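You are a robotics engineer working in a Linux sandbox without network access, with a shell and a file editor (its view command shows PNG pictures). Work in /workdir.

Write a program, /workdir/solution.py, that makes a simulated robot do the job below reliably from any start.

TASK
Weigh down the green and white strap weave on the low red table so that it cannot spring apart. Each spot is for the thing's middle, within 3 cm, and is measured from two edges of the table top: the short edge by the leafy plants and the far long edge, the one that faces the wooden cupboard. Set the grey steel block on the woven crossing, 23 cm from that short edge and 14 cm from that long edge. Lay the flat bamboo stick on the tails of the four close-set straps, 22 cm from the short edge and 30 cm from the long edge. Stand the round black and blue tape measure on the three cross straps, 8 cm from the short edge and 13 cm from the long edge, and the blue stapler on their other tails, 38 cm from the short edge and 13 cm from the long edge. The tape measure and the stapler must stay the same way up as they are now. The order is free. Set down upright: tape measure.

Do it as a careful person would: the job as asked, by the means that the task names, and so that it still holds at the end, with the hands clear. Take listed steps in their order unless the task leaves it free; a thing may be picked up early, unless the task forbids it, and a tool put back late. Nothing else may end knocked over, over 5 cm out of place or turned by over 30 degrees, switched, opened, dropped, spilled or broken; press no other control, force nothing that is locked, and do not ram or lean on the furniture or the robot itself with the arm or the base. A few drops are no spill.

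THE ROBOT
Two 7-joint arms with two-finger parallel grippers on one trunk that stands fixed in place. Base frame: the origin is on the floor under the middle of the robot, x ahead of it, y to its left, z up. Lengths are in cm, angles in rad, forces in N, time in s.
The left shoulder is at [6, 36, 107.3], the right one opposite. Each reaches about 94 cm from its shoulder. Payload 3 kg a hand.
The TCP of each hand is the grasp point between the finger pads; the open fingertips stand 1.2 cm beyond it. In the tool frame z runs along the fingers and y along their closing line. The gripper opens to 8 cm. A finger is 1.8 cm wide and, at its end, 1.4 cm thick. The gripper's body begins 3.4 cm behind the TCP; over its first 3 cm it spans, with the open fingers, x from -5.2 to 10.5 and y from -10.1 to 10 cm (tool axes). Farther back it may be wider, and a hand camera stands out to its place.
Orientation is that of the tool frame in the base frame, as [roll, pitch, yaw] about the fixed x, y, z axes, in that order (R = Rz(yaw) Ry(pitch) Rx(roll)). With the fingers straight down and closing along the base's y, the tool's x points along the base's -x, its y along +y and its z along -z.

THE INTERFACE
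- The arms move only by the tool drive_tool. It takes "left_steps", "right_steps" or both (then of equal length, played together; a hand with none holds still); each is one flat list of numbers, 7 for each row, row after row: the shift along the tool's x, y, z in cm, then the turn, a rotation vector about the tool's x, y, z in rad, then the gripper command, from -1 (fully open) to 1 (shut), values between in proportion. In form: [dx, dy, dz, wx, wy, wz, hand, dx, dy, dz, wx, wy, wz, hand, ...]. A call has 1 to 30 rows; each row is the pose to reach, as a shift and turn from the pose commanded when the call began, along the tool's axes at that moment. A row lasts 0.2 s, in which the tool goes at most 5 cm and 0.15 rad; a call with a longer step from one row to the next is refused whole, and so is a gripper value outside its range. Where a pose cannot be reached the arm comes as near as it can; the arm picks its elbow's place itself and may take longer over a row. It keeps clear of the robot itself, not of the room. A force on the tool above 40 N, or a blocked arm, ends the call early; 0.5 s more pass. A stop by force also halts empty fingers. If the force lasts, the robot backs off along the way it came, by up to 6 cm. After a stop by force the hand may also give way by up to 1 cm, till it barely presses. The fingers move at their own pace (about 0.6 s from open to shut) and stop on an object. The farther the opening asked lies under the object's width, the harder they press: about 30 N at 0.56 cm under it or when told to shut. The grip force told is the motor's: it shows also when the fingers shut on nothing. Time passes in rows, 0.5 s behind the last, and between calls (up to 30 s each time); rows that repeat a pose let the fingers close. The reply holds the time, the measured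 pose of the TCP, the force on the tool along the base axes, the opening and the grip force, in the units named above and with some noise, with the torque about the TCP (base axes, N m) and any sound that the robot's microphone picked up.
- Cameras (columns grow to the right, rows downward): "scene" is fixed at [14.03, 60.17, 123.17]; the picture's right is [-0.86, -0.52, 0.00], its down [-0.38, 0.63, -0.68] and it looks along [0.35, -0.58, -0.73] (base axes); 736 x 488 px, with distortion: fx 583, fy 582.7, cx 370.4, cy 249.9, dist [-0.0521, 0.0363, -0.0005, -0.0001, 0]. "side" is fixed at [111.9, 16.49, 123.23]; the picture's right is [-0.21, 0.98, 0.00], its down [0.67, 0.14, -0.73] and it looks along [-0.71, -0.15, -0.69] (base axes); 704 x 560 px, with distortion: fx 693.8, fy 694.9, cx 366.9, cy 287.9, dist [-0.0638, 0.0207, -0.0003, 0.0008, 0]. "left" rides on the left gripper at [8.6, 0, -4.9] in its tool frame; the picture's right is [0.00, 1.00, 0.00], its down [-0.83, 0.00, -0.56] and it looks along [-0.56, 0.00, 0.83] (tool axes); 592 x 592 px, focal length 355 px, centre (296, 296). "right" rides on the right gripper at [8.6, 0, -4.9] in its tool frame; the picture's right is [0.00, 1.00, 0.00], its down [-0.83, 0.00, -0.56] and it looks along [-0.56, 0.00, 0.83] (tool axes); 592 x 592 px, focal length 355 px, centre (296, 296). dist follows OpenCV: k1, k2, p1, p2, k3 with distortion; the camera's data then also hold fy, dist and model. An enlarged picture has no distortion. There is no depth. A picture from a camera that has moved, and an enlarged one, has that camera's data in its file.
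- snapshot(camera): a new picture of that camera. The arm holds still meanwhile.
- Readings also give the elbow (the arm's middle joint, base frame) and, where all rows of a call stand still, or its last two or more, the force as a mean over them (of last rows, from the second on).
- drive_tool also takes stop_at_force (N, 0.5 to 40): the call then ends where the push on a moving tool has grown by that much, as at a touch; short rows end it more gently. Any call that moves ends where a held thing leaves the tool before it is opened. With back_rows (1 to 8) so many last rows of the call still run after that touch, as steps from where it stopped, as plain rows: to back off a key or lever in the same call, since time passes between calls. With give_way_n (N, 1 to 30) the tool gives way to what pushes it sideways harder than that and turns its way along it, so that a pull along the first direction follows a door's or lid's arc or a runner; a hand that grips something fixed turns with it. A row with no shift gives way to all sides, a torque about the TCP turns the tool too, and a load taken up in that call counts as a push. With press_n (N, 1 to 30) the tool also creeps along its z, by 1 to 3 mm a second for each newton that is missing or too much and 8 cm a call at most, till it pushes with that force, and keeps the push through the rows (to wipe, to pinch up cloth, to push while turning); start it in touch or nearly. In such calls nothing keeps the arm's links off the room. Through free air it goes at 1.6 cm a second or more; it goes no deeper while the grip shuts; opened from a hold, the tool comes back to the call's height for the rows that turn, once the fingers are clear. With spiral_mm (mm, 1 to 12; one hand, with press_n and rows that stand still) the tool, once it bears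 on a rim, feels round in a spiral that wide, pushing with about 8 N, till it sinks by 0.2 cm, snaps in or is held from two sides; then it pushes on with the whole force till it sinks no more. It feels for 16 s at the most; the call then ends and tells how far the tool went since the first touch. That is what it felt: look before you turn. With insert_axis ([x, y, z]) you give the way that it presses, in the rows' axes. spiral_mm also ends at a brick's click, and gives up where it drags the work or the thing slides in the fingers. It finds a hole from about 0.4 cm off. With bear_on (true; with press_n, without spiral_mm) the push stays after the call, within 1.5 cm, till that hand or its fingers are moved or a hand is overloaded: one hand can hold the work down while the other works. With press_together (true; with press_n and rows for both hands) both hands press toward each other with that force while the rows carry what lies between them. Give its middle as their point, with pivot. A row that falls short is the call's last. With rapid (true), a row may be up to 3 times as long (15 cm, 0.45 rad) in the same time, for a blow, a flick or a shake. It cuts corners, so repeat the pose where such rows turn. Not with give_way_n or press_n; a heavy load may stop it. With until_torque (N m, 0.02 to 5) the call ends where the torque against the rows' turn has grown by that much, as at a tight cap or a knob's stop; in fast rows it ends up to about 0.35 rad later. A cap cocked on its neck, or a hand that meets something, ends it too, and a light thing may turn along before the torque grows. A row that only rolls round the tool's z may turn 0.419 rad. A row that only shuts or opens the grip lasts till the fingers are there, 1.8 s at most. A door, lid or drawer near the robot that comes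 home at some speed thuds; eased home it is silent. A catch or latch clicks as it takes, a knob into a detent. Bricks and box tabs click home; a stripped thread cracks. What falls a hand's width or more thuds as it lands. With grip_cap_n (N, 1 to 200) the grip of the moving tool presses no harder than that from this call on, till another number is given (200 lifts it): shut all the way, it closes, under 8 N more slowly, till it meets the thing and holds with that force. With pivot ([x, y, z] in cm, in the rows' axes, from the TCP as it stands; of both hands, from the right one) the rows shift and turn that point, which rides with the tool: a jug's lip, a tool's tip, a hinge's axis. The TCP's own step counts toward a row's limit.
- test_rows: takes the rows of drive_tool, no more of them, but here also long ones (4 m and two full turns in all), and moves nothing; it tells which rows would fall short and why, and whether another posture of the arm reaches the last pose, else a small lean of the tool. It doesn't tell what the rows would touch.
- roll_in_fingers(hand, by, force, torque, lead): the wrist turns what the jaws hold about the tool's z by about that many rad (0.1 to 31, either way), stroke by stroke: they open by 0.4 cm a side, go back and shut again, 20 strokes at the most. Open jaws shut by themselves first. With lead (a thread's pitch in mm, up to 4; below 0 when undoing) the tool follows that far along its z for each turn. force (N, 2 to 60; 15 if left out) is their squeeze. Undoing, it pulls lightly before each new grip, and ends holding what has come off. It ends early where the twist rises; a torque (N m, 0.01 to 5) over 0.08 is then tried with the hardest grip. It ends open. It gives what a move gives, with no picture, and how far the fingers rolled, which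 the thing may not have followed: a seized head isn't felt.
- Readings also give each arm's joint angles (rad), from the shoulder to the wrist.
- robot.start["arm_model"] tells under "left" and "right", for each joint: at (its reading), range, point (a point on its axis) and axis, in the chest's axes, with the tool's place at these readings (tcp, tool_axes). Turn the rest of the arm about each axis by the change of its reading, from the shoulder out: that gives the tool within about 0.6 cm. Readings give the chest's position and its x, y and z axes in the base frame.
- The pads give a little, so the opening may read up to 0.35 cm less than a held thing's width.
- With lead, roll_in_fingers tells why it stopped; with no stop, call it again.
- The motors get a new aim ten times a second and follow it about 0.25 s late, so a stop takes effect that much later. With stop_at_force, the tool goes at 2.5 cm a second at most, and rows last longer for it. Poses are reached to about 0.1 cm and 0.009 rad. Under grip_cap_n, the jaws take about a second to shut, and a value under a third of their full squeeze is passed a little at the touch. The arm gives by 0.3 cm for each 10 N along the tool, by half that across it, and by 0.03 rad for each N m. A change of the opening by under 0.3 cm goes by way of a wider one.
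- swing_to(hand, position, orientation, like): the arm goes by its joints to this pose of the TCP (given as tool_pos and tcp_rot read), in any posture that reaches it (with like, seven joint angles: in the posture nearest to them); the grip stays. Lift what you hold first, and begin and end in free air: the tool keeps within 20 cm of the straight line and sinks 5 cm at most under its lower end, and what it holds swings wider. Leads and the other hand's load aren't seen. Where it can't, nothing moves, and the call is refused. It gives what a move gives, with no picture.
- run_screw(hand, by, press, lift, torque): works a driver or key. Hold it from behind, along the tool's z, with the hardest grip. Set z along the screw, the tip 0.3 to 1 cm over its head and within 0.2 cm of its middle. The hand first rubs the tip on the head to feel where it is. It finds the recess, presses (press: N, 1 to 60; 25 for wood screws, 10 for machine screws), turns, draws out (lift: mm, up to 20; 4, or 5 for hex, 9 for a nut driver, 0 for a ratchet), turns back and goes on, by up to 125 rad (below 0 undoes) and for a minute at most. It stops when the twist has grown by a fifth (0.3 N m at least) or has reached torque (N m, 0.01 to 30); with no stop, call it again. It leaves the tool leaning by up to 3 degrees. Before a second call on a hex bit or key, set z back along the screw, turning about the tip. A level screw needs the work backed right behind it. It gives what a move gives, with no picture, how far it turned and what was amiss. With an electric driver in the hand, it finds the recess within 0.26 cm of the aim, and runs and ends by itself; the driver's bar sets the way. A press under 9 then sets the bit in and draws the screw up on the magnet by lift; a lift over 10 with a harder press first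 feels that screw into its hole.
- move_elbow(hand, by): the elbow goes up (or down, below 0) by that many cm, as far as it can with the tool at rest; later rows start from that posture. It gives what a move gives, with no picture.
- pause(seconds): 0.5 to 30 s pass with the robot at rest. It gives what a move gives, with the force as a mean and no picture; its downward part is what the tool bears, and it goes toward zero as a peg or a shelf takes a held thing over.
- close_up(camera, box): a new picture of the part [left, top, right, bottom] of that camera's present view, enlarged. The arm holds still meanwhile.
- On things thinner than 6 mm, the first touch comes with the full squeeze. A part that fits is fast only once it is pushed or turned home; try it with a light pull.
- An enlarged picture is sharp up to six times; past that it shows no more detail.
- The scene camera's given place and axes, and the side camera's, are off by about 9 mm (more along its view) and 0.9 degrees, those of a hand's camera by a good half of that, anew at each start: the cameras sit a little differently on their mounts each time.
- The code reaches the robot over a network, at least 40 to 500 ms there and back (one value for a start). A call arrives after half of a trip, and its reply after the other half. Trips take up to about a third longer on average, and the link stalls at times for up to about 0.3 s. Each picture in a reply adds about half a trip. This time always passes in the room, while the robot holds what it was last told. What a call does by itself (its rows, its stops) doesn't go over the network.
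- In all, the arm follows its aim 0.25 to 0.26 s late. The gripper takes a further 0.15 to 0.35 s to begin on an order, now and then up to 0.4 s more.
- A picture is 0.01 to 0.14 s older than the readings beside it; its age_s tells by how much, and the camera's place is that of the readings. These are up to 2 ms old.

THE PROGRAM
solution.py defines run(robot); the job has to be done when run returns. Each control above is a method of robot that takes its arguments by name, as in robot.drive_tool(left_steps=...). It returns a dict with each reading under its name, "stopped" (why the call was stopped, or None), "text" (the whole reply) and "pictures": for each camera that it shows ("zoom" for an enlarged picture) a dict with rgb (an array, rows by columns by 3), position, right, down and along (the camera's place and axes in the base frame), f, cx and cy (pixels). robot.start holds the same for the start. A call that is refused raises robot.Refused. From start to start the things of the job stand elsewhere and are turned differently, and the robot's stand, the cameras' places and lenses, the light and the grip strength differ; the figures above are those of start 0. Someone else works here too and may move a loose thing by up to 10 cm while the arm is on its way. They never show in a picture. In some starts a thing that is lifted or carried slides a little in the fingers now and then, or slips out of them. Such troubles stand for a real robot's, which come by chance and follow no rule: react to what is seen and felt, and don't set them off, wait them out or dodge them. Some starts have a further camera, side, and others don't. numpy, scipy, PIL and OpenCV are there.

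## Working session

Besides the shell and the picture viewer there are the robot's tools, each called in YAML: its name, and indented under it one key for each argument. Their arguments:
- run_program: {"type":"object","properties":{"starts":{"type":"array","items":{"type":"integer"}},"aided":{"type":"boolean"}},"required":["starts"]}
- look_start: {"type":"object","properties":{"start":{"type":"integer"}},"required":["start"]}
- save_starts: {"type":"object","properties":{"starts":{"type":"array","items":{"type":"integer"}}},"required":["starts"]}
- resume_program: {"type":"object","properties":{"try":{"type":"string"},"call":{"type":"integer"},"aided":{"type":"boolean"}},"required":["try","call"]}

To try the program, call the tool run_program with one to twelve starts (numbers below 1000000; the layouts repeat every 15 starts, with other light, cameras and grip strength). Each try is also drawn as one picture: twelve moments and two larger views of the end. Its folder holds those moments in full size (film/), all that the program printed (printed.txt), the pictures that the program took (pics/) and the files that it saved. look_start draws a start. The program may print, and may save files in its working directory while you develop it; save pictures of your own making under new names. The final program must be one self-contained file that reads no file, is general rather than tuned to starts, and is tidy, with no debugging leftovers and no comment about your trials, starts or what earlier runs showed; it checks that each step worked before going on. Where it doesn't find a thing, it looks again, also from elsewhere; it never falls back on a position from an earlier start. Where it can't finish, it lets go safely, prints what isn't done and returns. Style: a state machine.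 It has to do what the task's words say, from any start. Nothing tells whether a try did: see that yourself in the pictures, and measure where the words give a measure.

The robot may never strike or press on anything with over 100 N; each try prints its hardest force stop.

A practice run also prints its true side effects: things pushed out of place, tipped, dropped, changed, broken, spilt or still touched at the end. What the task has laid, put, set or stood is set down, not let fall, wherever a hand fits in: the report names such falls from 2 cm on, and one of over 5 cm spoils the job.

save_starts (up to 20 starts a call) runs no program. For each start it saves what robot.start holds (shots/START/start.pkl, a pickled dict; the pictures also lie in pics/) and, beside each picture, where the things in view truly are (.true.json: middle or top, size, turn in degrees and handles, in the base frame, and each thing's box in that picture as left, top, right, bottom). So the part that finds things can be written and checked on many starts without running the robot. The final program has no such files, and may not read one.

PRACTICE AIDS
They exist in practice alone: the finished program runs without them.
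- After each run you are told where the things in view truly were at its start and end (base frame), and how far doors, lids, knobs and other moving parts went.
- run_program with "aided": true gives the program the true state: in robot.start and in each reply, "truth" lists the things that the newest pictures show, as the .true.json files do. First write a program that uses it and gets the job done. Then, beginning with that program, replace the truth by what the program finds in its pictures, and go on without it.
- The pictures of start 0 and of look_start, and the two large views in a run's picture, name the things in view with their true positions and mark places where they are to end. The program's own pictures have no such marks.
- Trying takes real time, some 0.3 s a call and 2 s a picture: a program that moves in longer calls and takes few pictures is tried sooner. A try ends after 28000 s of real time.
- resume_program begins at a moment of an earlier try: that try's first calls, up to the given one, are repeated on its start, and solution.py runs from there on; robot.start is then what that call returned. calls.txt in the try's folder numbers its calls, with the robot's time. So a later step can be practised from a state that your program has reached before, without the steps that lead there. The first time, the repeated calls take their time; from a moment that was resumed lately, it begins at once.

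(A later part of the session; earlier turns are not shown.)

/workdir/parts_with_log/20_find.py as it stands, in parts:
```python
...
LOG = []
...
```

run_program:
  starts: [2001,12,16,42,47]
  aided: true

```text
start 2001: the program ran to its end; ended at 285 s after 183 calls; force stops 0; side effects: none; picture: runs/018_start2001/film.png
truly, at the start (base frame, cm): steel weight middle [57.1, 15.8, 53.3], turned 90.0 degrees; red table top top [55.0, 0.0, 52.0], turned 88.0 degrees; bamboo packing stick middle [56.3, -22.4, 52.3], turned 90.0 degrees; tape measure middle [45.8, -0.3, 55.3], turned 90.0 degrees; stapler middle [50.6, 14.0, 53.6], turned 90.0 degrees; stapler arm middle [50.6, 14.2, 56.2], turned to -0.0 degrees (shut 0.0, open 9.0); spare strap on the red table middle [49.5, 9.7, 52.1]; far cross strap on the red table middle [61.8, -13.8, 52.2]; first long strap on the red table middle [62.6, -11.9, 52.1]; second long strap on the red table middle [58.7, -10.8, 52.1]; middle cross strap on the red table middle [64.8, -10.7, 52.1]; low table middle [55.0, 0.0, 26.0], turned 88.0 degrees; fourth long strap on the red table middle [61.1, -6.5, 52.1]; third long strap on the red table middle [64.2, -8.3, 52.6]; near cross strap on the red table middle [68.0, -7.9, 52.3]
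truly, at the end (base frame, cm): steel weight middle [62.5, -8.8, 53.4], turned 89.0 degrees; red table top top [55.0, 0.0, 52.0], turned 88.0 degrees; bamboo packing stick middle [46.4, -8.9, 52.5], turned 88.0 degrees; tape measure middle [62.8, -23.7, 55.4], turned 178.0 degrees; stapler middle [64.0, 6.4, 53.7], turned 179.0 degrees; far cross strap on the red table middle [62.0, -13.8, 52.1]; stapler arm middle [63.8, 6.4, 56.2], turned to -0.0 degrees (shut 0.0, open 9.0); second long strap on the red table middle [58.8, -10.8, 52.1]; spare strap on the red table middle [49.5, 9.7, 52.1]; first long strap on the red table middle [62.7, -11.9, 52.0]; middle cross strap on the red table middle [64.9, -10.7, 52.1]; third long strap on the red table middle [64.3, -8.3, 52.4]; fourth long strap on the red table middle [61.2, -6.5, 52.0]; near cross strap on the red table middle [68.1, -7.9, 52.3]; low table middle [55.0, 0.0, 26.0], turned 88.0 degrees
truly, parts that move: stapler arm turns from 0 (shut) to 9 (open) degrees: -0 at the start, -0 to -0 on the way, -0 at the end
Done: the tape measure is 0.1 cm from its spot.
Done: the steel block is 0.1 cm from its spot.
Done: the stapler is 0.2 cm from its spot.
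Done: the bamboo stick is 0.1 cm from its spot.

start 12: the program ran to its end; ended at 285 s after 168 calls; force stops 0; side effects: none; picture: runs/018_start12/film.png
truly, at the start (base frame, cm): steel weight middle [68.4, 2.2, 53.2], turned 90.0 degrees; red table top top [50.0, -5.0, 52.0], turned 88.0 degrees; bamboo packing stick middle [30.2, -28.7, 52.4], turned 90.0 degrees; tape measure middle [46.6, 11.0, 55.3], turned 90.0 degrees; stapler middle [31.5, 10.3, 53.6], turned 90.0 degrees; spare strap on the red table middle [44.5, 4.7, 52.1]; far cross strap on the red table middle [56.8, -18.8, 52.2]; second long strap on the red table middle [53.7, -15.8, 52.1]; near cross strap on the red table middle [63.0, -12.9, 52.3]; first long strap on the red table middle [57.6, -16.9, 52.1]; fourth long strap on the red table middle [56.1, -11.5, 52.1]; third long strap on the red table middle [59.2, -13.3, 52.6]; low table middle [50.0, -5.0, 26.0], turned 88.0 degrees; middle cross strap on the red table middle [59.8, -15.7, 52.1]; stapler arm middle [31.5, 10.5, 56.1], turned to -0.0 degrees (shut 0.0, open 9.0)
truly, at the end (base frame, cm): steel weight middle [57.5, -13.7, 53.4], turned 88.0 degrees; red table top top [50.0, -5.0, 52.0], turned 88.0 degrees; bamboo packing stick middle [41.4, -14.0, 52.5], turned 88.0 degrees; tape measure middle [58.1, -28.7, 55.4], turned -2.0 degrees; stapler middle [58.8, 1.4, 53.7], turned -1.0 degrees; far cross strap on the red table middle [56.8, -18.8, 52.1]; stapler arm middle [58.9, 1.3, 56.2], turned to -0.0 degrees (shut 0.0, open 9.0); second long strap on the red table middle [53.7, -15.8, 52.1]; spare strap on the red table middle [44.5, 4.7, 52.1]; first long strap on the red table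 middle [57.6, -16.9, 52.0]; middle cross strap on the red table middle [59.8, -15.7, 52.1]; third long strap on the red table middle [59.2, -13.3, 52.4]; fourth long strap on the red table middle [56.1, -11.5, 52.0]; near cross strap on the red table middle [63.0, -12.9, 52.3]; low table middle [50.0, -5.0, 26.0], turned 88.0 degrees
truly, parts that move: stapler arm turns from 0 (shut) to 9 (open) degrees: -0 at the start, -0 to -0 on the way, -0 at the end
Something seems to have moved before taking the steel block; looking again.
Done: the tape measure is 0.3 cm from its spot.
Done: the steel block is 0.1 cm from its spot.
Done: the stapler is 0.1 cm from its spot.
Done: the bamboo stick is 0.1 cm from its spot.

start 16: the program ran to its end; ended at 240 s after 157 calls; force stops 0; side effects: none; picture: runs/018_start16/film.png
truly, at the start (base frame, cm): steel weight middle [47.9, 8.2, 53.3], turned 90.0 degrees; red table top top [55.0, -5.0, 52.0], turned 88.0 degrees; bamboo packing stick middle [44.0, -28.0, 52.4], turned 90.0 degrees; tape measure middle [53.1, 3.6, 55.4], turned 90.0 degrees; stapler middle [38.8, 15.8, 53.6], turned 90.0 degrees; second long strap on the red table middle [58.7, -15.8, 52.1]; far cross strap on the red table middle [61.8, -18.8, 52.2]; first long strap on the red table middle [62.6, -16.9, 52.1]; fourth long strap on the red table middle [61.1, -11.5, 52.1]; middle cross strap on the red table middle [64.8, -15.7, 52.1]; third long strap on the red table middle [64.2, -13.3, 52.6]; near cross strap on the red table middle [68.0, -12.9, 52.3]; stapler arm middle [38.8, 16.0, 56.1], turned to -0.0 degrees (shut 0.0, open 9.0); low table middle [55.0, -5.0, 26.0], turned 88.0 degrees; spare strap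 on the red table middle [49.5, 4.7, 52.1]
truly, at the end (base frame, cm): steel weight middle [62.5, -13.7, 53.4], turned 88.0 degrees; red table top top [55.0, -5.0, 52.0], turned 88.0 degrees; bamboo packing stick middle [46.5, -14.1, 52.5], turned 88.0 degrees; tape measure middle [62.9, -28.7, 55.4], turned -2.0 degrees; stapler middle [64.2, 1.0, 53.7], turned 178.0 degrees; far cross strap on the red table middle [61.8, -18.8, 52.1]; stapler arm middle [64.0, 1.0, 56.2], turned to -0.0 degrees (shut 0.0, open 9.0); second long strap on the red table middle [58.7, -15.8, 52.1]; spare strap on the red table middle [49.5, 4.7, 52.1]; first long strap on the red table middle [62.6, -16.9, 52.0]; middle cross strap on the red table middle [64.8, -15.7, 52.1]; third long strap on the red table middle [64.2, -13.4, 52.4]; fourth long strap on the red table middle [61.1, -11.5, 52.0]; near cross strap on the red table middle [68.0, -12.9, 52.3]; low table middle [55.0, -5.0, 26.0], turned 88.0 degrees
truly, parts that move: stapler arm turns from 0 (shut) to 9 (open) degrees: -0 at the start, -0 to 0.1 on the way, -0 at the end
Done: the tape measure is 0.3 cm from its spot.
Done: the steel block is 0.1 cm from its spot.
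Done: the stapler is 0.1 cm from its spot.
Done: the bamboo stick is 0.2 cm from its spot.

start 42: the program ran to its end; ended at 307 s after 158 calls; force stops 0; side effects: none; picture: runs/018_start42/film.png
truly, at the start (base frame, cm): steel weight middle [68.4, 2.2, 53.2], turned 90.0 degrees; red table top top [50.0, -5.0, 52.0], turned 88.0 degrees; bamboo packing stick middle [30.2, -28.7, 52.4], turned 90.0 degrees; tape measure middle [46.6, 11.0, 55.3], turned 90.0 degrees; stapler middle [31.5, 10.3, 53.6], turned 90.0 degrees; spare strap on the red table middle [44.5, 4.7, 52.1]; far cross strap on the red table middle [56.8, -18.8, 52.2]; low table middle [50.0, -5.0, 26.0], turned 88.0 degrees; first long strap on the red table middle [57.6, -16.9, 52.1]; fourth long strap on the red table middle [56.1, -11.5, 52.1]; middle cross strap on the red table middle [59.8, -15.7, 52.1]; stapler arm middle [31.5, 10.5, 56.1], turned to -0.0 degrees (shut 0.0, open 9.0); second long strap on the red table middle [53.7, -15.8, 52.1]; near cross strap on the red table middle [63.0, -12.9, 52.3]; third long strap on the red table middle [59.2, -13.3, 52.6]
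truly, at the end (base frame, cm): steel weight middle [57.5, -13.6, 53.4], turned 88.0 degrees; red table top top [50.0, -5.0, 52.0], turned 88.0 degrees; bamboo packing stick middle [41.4, -13.9, 52.5], turned 88.0 degrees; tape measure middle [57.8, -28.4, 55.4], turned -2.0 degrees; stapler middle [58.8, 1.6, 53.7], turned -2.0 degrees; stapler arm middle [58.9, 1.6, 56.2], turned to -0.0 degrees (shut 0.0, open 9.0); far cross strap on the red table middle [56.8, -18.8, 52.1]; second long strap on the red table middle [53.6, -15.8, 52.1]; spare strap on the red table middle [44.5, 4.7, 52.1]; first long strap on the red table middle [57.6, -16.9, 52.0]; middle cross strap on the red table middle [59.8, -15.7, 52.1]; third long strap on the red table middle [59.2, -13.4, 52.4]; fourth long strap on the red table middle [56.1, -11.5, 52.0]; near cross strap on the red table middle [62.9, -12.9, 52.3]; low table middle [50.0, -5.0, 26.0], turned 88.0 degrees
truly, parts that move: stapler arm turns from 0 (shut) to 9 (open) degrees: -0 at the start, -0 to -0 on the way, -0 at the end
Done: the tape measure is 0.4 cm from its spot.
Done: the steel block is 0.0 cm from its spot.
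Done: the stapler is 0.2 cm from its spot.
Done: the bamboo stick is 0.1 cm from its spot.

start 47: the program ran to its end; ended at 233 s after 159 calls; force stops 0; side effects: none; picture: runs/018_start47/film.png
truly, at the start (base frame, cm): steel weight middle [57.8, 11.0, 53.3], turned 90.0 degrees; red table top top [60.0, 0.0, 52.0], turned 88.0 degrees; bamboo packing stick middle [40.2, -22.0, 52.4], turned 90.0 degrees; tape measure middle [45.7, 3.7, 55.4], turned 90.0 degrees; stapler middle [52.3, 11.5, 53.7], turned 90.0 degrees; stapler arm middle [52.3, 11.7, 56.2], turned to -0.0 degrees (shut 0.0, open 9.0); spare strap on the red table middle [54.5, 9.7, 52.1]; far cross strap on the red table middle [66.8, -13.8, 52.2]; second long strap on the red table middle [63.7, -10.8, 52.1]; first long strap on the red table middle [67.6, -11.9, 52.1]; middle cross strap on the red table middle [69.8, -10.7, 52.1]; third long strap on the red table middle [69.2, -8.3, 52.6]; fourth long strap on the red table middle [66.1, -6.5, 52.1]; near cross strap on the red table middle [73.0, -7.9, 52.3]; low table middle [60.0, 0.0, 26.0], turned 88.0 degrees
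truly, at the end (base frame, cm): steel weight middle [67.5, -8.4, 53.4], turned 88.0 degrees; red table top top [60.0, 0.0, 52.0], turned 88.0 degrees; bamboo packing stick middle [51.4, -8.8, 52.5], turned 88.0 degrees; tape measure middle [68.0, -23.5, 55.4], turned -2.0 degrees; stapler middle [69.0, 6.5, 53.7], turned 178.0 degrees; stapler arm middle [68.8, 6.5, 56.2], turned to -0.0 degrees (shut 0.0, open 9.0); far cross strap on the red table middle [66.8, -13.8, 52.1]; second long strap on the red table middle [63.7, -10.8, 52.1]; spare strap on the red table middle [54.5, 9.7, 52.1]; first long strap on the red table middle [67.6, -11.9, 52.0]; middle cross strap on the red table middle [69.8, -10.7, 52.1]; third long strap on the red table middle [69.2, -8.3, 52.4]; fourth long strap on the red table middle [66.1, -6.5, 52.0]; near cross strap on the red table middle [73.0, -7.9, 52.3]; low table middle [60.0, 0.0, 26.0], turned 88.0 degrees
truly, parts that move: stapler arm turns from 0 (shut) to 9 (open) degrees: -0 at the start, -0 to -0 on the way, -0 at the end
Done: the tape measure is 0.2 cm from its spot.
Done: the steel block is 0.0 cm from its spot.
Done: the stapler is 0.0 cm from its spot.
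Done: the bamboo stick is 0.1 cm from its spot.
```

```bash
cd /workdir && python3 an.py 'runs/018*'; for s in 12 42; do echo "--- $s"; grep -n "move \|things\|PRINT\|== find\|== recover" runs/018_start$s/log.txt | cut -c1-220; done
```

```text
runs/018_start12  {'Something seems to have moved before taking the steel block; looking again.': 1}
runs/018_start16  
runs/018_start2001  
runs/018_start42  
runs/018_start47  
--- 12
8:== find cpu=7.7
12:   things stapler:[31.4 10.4],90,miss 29.0; tape measure:[46.6 11. ],92,miss 41.3; steel block:[68.3  2.5],90,miss 19.4; bamboo stick:[ 30.3 -28.9],90,miss 18.5; h=51.92
14:   move tape measure right Grip(along=np.float64(0.0), height=4.0, twist=0.0) [46.56 11.01 51.92] -> [ 58.1 -28.7  51.9] yaw 358 cost 0.63
22:   move tape measure right Grip(along=np.float64(0.0), height=4.0, twist=0.0) [46.67 11.03 51.92] -> [ 58.1 -28.7  51.9] yaw 358 cost 0.61
58:   things stapler:[31.4 10.4],90,miss 29.0; tape measure:[ 58.2 -28.7],359,miss 0.2; steel block:[68.3  2.5],90,miss 19.4; bamboo stick:[ 30.3 -28.9],90,miss 18.5; h=51.92
60:   move bamboo stick left Grip(along=np.float64(2.0), height=1.3, twist=3.141592653589793) [ 30.29 -28.9   51.92] -> [ 41.5 -14.2  51.9] yaw 88 cost 0.44
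68:   move bamboo stick left Grip(along=np.float64(2.0), height=1.3, twist=3.141592653589793) [ 30.24 -28.79  51.92] -> [ 41.5 -14.2  51.9] yaw 88 cost 0.42
101:   things stapler:[31.4 10.4],90,miss 29.0; tape measure:[ 58.2 -28.7],359,miss 0.2; steel block:[68.3  2.5],90,miss 19.4; bamboo stick:[ 41.4 -14. ],88,miss 0.2; h=51.92
103:   move steel block left Grip(along=np.float64(0.0), height=1.7, twist=3.141592653589793) [68.3   2.46 51.92] -> [ 53.6 -10.5  51.9] yaw 88 cost 0.80
110:   move steel block left Grip(along=np.float64(0.0), height=1.7, twist=3.141592653589793) [68.53  2.41 51.92] -> [ 53.6 -10.5  51.9] yaw 88 cost 0.83
140:   things stapler:[31.4 10.4],90,miss 29.0; tape measure:[ 58.2 -28.7],359,miss 0.2; steel block:[ 53.8 -10.5],87,miss 4.8; bamboo stick:[ 41.4 -14. ],88,miss 0.2; h=51.92
142:   move steel block right Grip(along=np.float64(0.0), height=1.7, twist=0.0) [ 53.77 -10.55  51.92] -> [ 57.5 -13.7  51.9] yaw 88 cost 0.18
150:PRINT Something seems to have moved before taking the steel block; looking again.
151:   move steel block right Grip(along=np.float64(0.0), height=1.7, twist=0.0) [ 53.77 -10.55  51.92] -> [ 57.5 -13.7  51.9] yaw 88 cost 0.18
152:== recover cpu=33.8
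155:== find cpu=33.8
159:   things stapler:[31.4 10.4],91,miss 29.0; tape measure:[ 58.3 -28.6],-3,miss 0.3; steel block:[ 53.6 -10.6],88,miss 5.0; bamboo stick:[ 41.5 -14.1],89,miss 0.1; h=51.92
161:   move steel block right Grip(along=np.float64(0.0), height=1.7, twist=0.0) [ 53.57 -10.61  51.92] -> [ 57.5 -13.7  51.9] yaw 88 cost 0.18
169:   move steel block right Grip(along=np.float64(0.0), height=1.7, twist=0.0) [ 53.57 -10.61  51.92] -> [ 57.5 -13.7  51.9] yaw 88 cost 0.18
196:   things stapler:[31.4 10.4],91,miss 29.0; tape measure:[ 58.3 -28.6],-3,miss 0.3; steel block:[ 57.6 -13.6],88,miss 0.1; bamboo stick:[ 41.5 -14.1],89,miss 0.1; h=51.92
198:   move stapler right Grip(along=np.float64(0.5), height=4.1, twist=0.0) [31.4  10.36 51.92] -> [58.9  1.3 51.9] yaw 358 cost 0.65
205:   move stapler right Grip(along=np.float64(0.5), height=4.1, twist=0.0) [31.56 10.34 51.92] -> [58.9  1.3 51.9] yaw 358 cost 0.65
238:   things stapler:[58.8  1.4],359,miss 0.1; tape measure:[ 58.3 -28.6],-3,miss 0.3; steel block:[ 57.6 -13.6],88,miss 0.1; bamboo stick:[ 41.5 -14.1],89,miss 0.1; h=51.92
240:== find cpu=43.4
244:   things stapler:[58.8  1.3],-1,miss 0.1; tape measure:[ 58.3 -28.6],-3,miss 0.3; steel block:[ 57.6 -13.6],88,miss 0.1; bamboo stick:[ 41.4 -14.1],89,miss 0.1; h=51.92
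247:PRINT Done: the tape measure is 0.3 cm from its spot.
248:PRINT Done: the steel block is 0.1 cm from its spot.
249:PRINT Done: the stapler is 0.1 cm from its spot.
250:PRINT Done: the bamboo stick is 0.1 cm from its spot.
--- 42
8:== find cpu=8.2
12:   things stapler:[31.4 10.4],90,miss 28.9; tape measure:[46.6 11.1],90,miss 41.2; steel block:[68.2  2.5],89,miss 19.3; bamboo stick:[ 30.2 -28.7],90,miss 18.5; h=52.00
14:   move tape measure right Grip(along=np.float64(0.0), height=4.0, twist=0.0) [46.56 11.07 52.  ] -> [ 57.9 -28.5  52. ] yaw 358 cost 0.62
22:   move tape measure right Grip(along=np.float64(0.0), height=4.0, twist=0.0) [46.65 11.16 52.  ] -> [ 57.9 -28.5  52. ] yaw 358 cost 0.62
58:   things stapler:[31.4 10.4],90,miss 28.9; tape measure:[ 58.  -28.3],359,miss 0.2; steel block:[68.2  2.5],89,miss 19.3; bamboo stick:[ 30.2 -28.7],90,miss 18.5; h=52.00
60:   move bamboo stick left Grip(along=np.float64(2.0), height=1.3, twist=3.141592653589793) [ 30.21 -28.74  52.  ] -> [ 41.4 -14.   52. ] yaw 88 cost 0.40
68:   move bamboo stick left Grip(along=np.float64(2.0), height=1.3, twist=3.141592653589793) [ 30.26 -28.71  52.  ] -> [ 41.4 -14.   52. ] yaw 88 cost 0.40
102:   things stapler:[31.4 10.4],90,miss 28.9; tape measure:[ 58.  -28.3],359,miss 0.2; steel block:[68.2  2.5],89,miss 19.3; bamboo stick:[ 41.5 -13.8],88,miss 0.2; h=52.00
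104:   move steel block left Grip(along=np.float64(0.0), height=1.7, twist=3.141592653589793) [68.19  2.51 52.  ] -> [ 53.5 -10.4  52. ] yaw 88 cost 0.77
111:   move steel block left Grip(along=np.float64(0.0), height=1.7, twist=3.141592653589793) [68.49  2.31 52.  ] -> [ 53.5 -10.4  52. ] yaw 88 cost 0.83
141:   things stapler:[31.4 10.4],90,miss 28.9; tape measure:[ 58.  -28.3],359,miss 0.2; steel block:[ 53.7 -10.4],89,miss 4.8; bamboo stick:[ 41.5 -13.8],88,miss 0.2; h=52.00
143:   move steel block right Grip(along=np.float64(0.0), height=1.7, twist=0.0) [ 53.71 -10.36  52.  ] -> [ 57.4 -13.5  52. ] yaw 88 cost 0.18
151:   move steel block right Grip(along=np.float64(0.0), height=1.7, twist=0.0) [ 53.63 -10.43  52.  ] -> [ 57.4 -13.5  52. ] yaw 88 cost 0.18
178:   things stapler:[31.4 10.4],90,miss 28.9; tape measure:[ 58.  -28.3],359,miss 0.2; steel block:[ 57.5 -13.5],89,miss 0.1; bamboo stick:[ 41.5 -13.8],88,miss 0.2; h=52.00
180:   move stapler right Grip(along=np.float64(0.5), height=4.1, twist=0.0) [31.39 10.44 52.  ] -> [58.9  1.5 52. ] yaw 358 cost 0.65
187:   move stapler right Grip(along=np.float64(0.5), height=4.1, twist=0.0) [31.49 10.31 52.  ] -> [58.9  1.5 52. ] yaw 358 cost 0.65
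220:   things stapler:[58.8  1.7],358,miss 0.2; tape measure:[ 58.  -28.3],359,miss 0.2; steel block:[ 57.5 -13.5],89,miss 0.1; bamboo stick:[ 41.5 -13.8],88,miss 0.2; h=52.00
222:== find cpu=37.8
226:   things stapler:[58.8  1.7],-3,miss 0.2; tape measure:[ 57.9 -28.1],360,miss 0.4; steel block:[ 57.4 -13.5],88,miss 0.0; bamboo stick:[ 41.4 -13.9],87,miss 0.1; h=52.00
229:PRINT Done: the tape measure is 0.4 cm from its spot.
230:PRINT Done: the steel block is 0.0 cm from its spot.
231:PRINT Done: the stapler is 0.2 cm from its spot.
232:PRINT Done: the bamboo stick is 0.1 cm from its spot.
```

```bash
cd /workdir && awk '/move bamboo/{f=1} f{print} f&&/== inspect/{exit}' runs/018_start2001/log.txt | cut -c1-330
```

```text
   move bamboo stick right Grip(along=np.float64(-2.0), height=1.3, twist=0.0) [ 56.29 -22.48  52.08] -> [46.4 -9.1 52.1] yaw 88 cost 0.49
== approach cpu=36.2
62 drive_tool l n=12 p=[39.09, 36.02, 89.06] F=[0.0, 0.4, -0.3] gap=7.98 gf=0.1 T=[-0.01, 0.04, 0.06] t=113.0   
63 test_rows every row is in reach
64 test_rows every row is in reach
65 drive_tool r n=9 p=[56.04, -24.48, 63.17] F=[-0.1, -1.0, 0.1] gap=7.98 gf=0.1 T=[0.01, 0.01, -0.01] t=115.8   
66 snapshot right
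67 snapshot left
   move bamboo stick right Grip(along=np.float64(-2.0), height=1.3, twist=0.0) [ 56.22 -22.4   52.08] -> [46.4 -9.1 52.1] yaw 88 cost 0.49
   route [ 56.2 -24.4  57.6],90 [ 48.9 -19.5  57.6],89 [ 48.9 -19.5  57.6],89 [ 46.3 -11.1  57.6],88
== grasp cpu=36.6
68 drive_tool r n=4 p=[56.08, -24.4, 61.07] F=[-0.3, 0.8, -0.1] gap=3.82 gf=0.1 T=[-0.01, 0.02, 0.01] t=118.0   
69 drive_tool r n=1 p=[56.33, -24.38, 61.1] F=[-0.3, 0.5, 0.0] gap=3.82 gf=0.1 T=[0.02, 0.04, 0.0] t=118.8   
70 drive_tool r n=14 p=[56.39, -24.44, 54.08] F=[-0.5, 0.4, -1.0] gap=3.82 gf=0.0 T=[0.0, -0.04, -0.01] t=122.2 4.0  
71 drive_tool r n=22 p=[56.36, -24.44, 53.23] F=[0.2, -0.4, 0.4] gap=3.82 gf=0.1 T=[-0.03, -0.02, 0.0] t=126.1 2.5 stopped in row 16 (right hand): the force on the tool changed by as much as was asked; the commanded pose now lies on the row's line, as far along as the tool got 
72 drive_tool r n=1 p=[56.36, -24.42, 53.34] F=[-0.6, 0.3, -0.2] gap=3.82 gf=0.0 T=[0.0, 0.0, -0.03] t=127.0   
73 drive_tool r n=2 p=[56.34, -24.38, 53.33] F=[0.6, 0.4, 0.3] gap=1.88 gf=0.6 T=[-0.01, -0.01, -0.01] t=128.4   
74 drive_tool r n=2 p=[56.34, -24.39, 53.33] F=[0.5, 0.3, -0.1] gap=1.77 gf=24.8 T=[0.02, 0.0, 0.0] t=129.8   
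75 snapshot right
== carry cpu=36.7
76 drive_tool r n=8 p=[56.18, -24.39, 57.64] F=[0.7, -0.6, -1.2] gap=1.77 gf=25.3 T=[-0.02, 0.02, -0.01] t=132.3    <stick (56.2, -22.3, 56.6) y90.0 t0 >
77 snapshot right
== carry cpu=36.9
78 drive_tool r n=8 p=[48.05, -16.65, 57.73] F=[0.8, -0.7, -0.3] gap=1.77 gf=24.9 T=[0.0, 0.0, 0.0] t=134.8    <stick (48.1, -14.6, 56.7) y89.0 t0 >
79 snapshot right
== carry cpu=37.1
80 drive_tool r n=4 p=[46.43, -11.02, 57.63] F=[0.5, -0.7, -0.5] gap=1.76 gf=24.6 T=[0.01, -0.02, 0.0] t=136.6    <stick (46.5, -8.7, 56.5) y88.0 t2 >
81 snapshot right
82 drive_tool r n=1 p=[46.4, -10.95, 57.64] F=[0.7, 0.3, -0.4] gap=1.76 gf=24.7 T=[0.01, 0.0, 0.01] t=137.7   
== set_down cpu=37.2
83 drive_tool r n=1 p=[46.4, -10.95, 57.64] F=[-0.7, 0.0, -0.1] gap=1.76 gf=24.8 T=[0.0, 0.01, 0.0] t=138.5   
84 drive_tool r n=1 p=[46.34, -11.09, 57.51] F=[-0.8, 0.9, -0.5] gap=1.76 gf=24.5 T=[-0.03, 0.02, -0.02] t=139.3   
85 drive_tool r n=22 p=[46.28, -11.19, 56.09] F=[0.6, -0.8, -0.7] gap=1.76 gf=25.1 T=[0.02, -0.02, -0.01] t=144.4 2.5   <stick (46.3, -8.9, 55.0) y88.0 t2 >
86 drive_tool r n=22 p=[46.35, -11.27, 54.72] F=[0.3, 0.2, -0.5] gap=1.76 gf=24.7 T=[0.05, -0.01, 0.0] t=149.4 2.5   <stick (46.4, -8.9, 53.6) y88.0 t2 >
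87 drive_tool r n=22 p=[46.24, -11.21, 53.6] F=[-0.5, 0.2, -0.3] gap=1.76 gf=24.4 T=[0.12, 0.0, -0.05] t=154.4 2.5   <stick (46.3, -8.9, 52.5) y88.0 t1 >
88 drive_tool r n=19 p=[46.3, -11.18, 53.53] F=[-0.2, -0.1, 1.4] gap=1.76 gf=24.4 T=[0.04, 0.02, 0.0] t=155.9 2.5 stopped in row 4 (right hand): the force on the tool changed by as much as was asked; the commanded pose now lies on the row's line, as far along as the tool got 
89 drive_tool r n=1 p=[46.39, -11.21, 53.62] F=[-0.1, -0.8, -0.1] gap=1.76 gf=24.9 T=[0.02, 0.01, -0.01] t=156.7   
90 drive_tool r n=2 p=[46.38, -11.2, 53.62] F=[0.9, 0.0, 0.0] gap=2.22 gf=0.1 T=[0.02, -0.01, -0.03] t=158.0   
91 drive_tool r n=2 p=[46.38, -11.2, 53.62] F=[-0.6, 0.3, 0.8] gap=3.85 gf=0.0 T=[0.01, 0.02, -0.01] t=159.4   
92 drive_tool r n=7 p=[46.2, -11.3, 61.13] F=[1.0, 0.1, 0.1] gap=3.85 gf=0.2 T=[0.0, -0.04, 0.01] t=161.4   
93 drive_tool r n=4 p=[46.18, -11.32, 64.06] F=[0.1, 0.2, 0.7] gap=8.01 gf=0.0 T=[0.01, -0.01, 0.01] t=162.8   
== inspect cpu=37.3
```

```bash
cd /workdir && cp final_v1.py solution.py && md5sum solution.py sol.py && grep -c "pickle\|_Proxy\|LOG" solution.py
```

```text
619df7929cc1ccf74670acbe7e8af41d  solution.py
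619df7929cc1ccf74670acbe7e8af41d  sol.py
0
```

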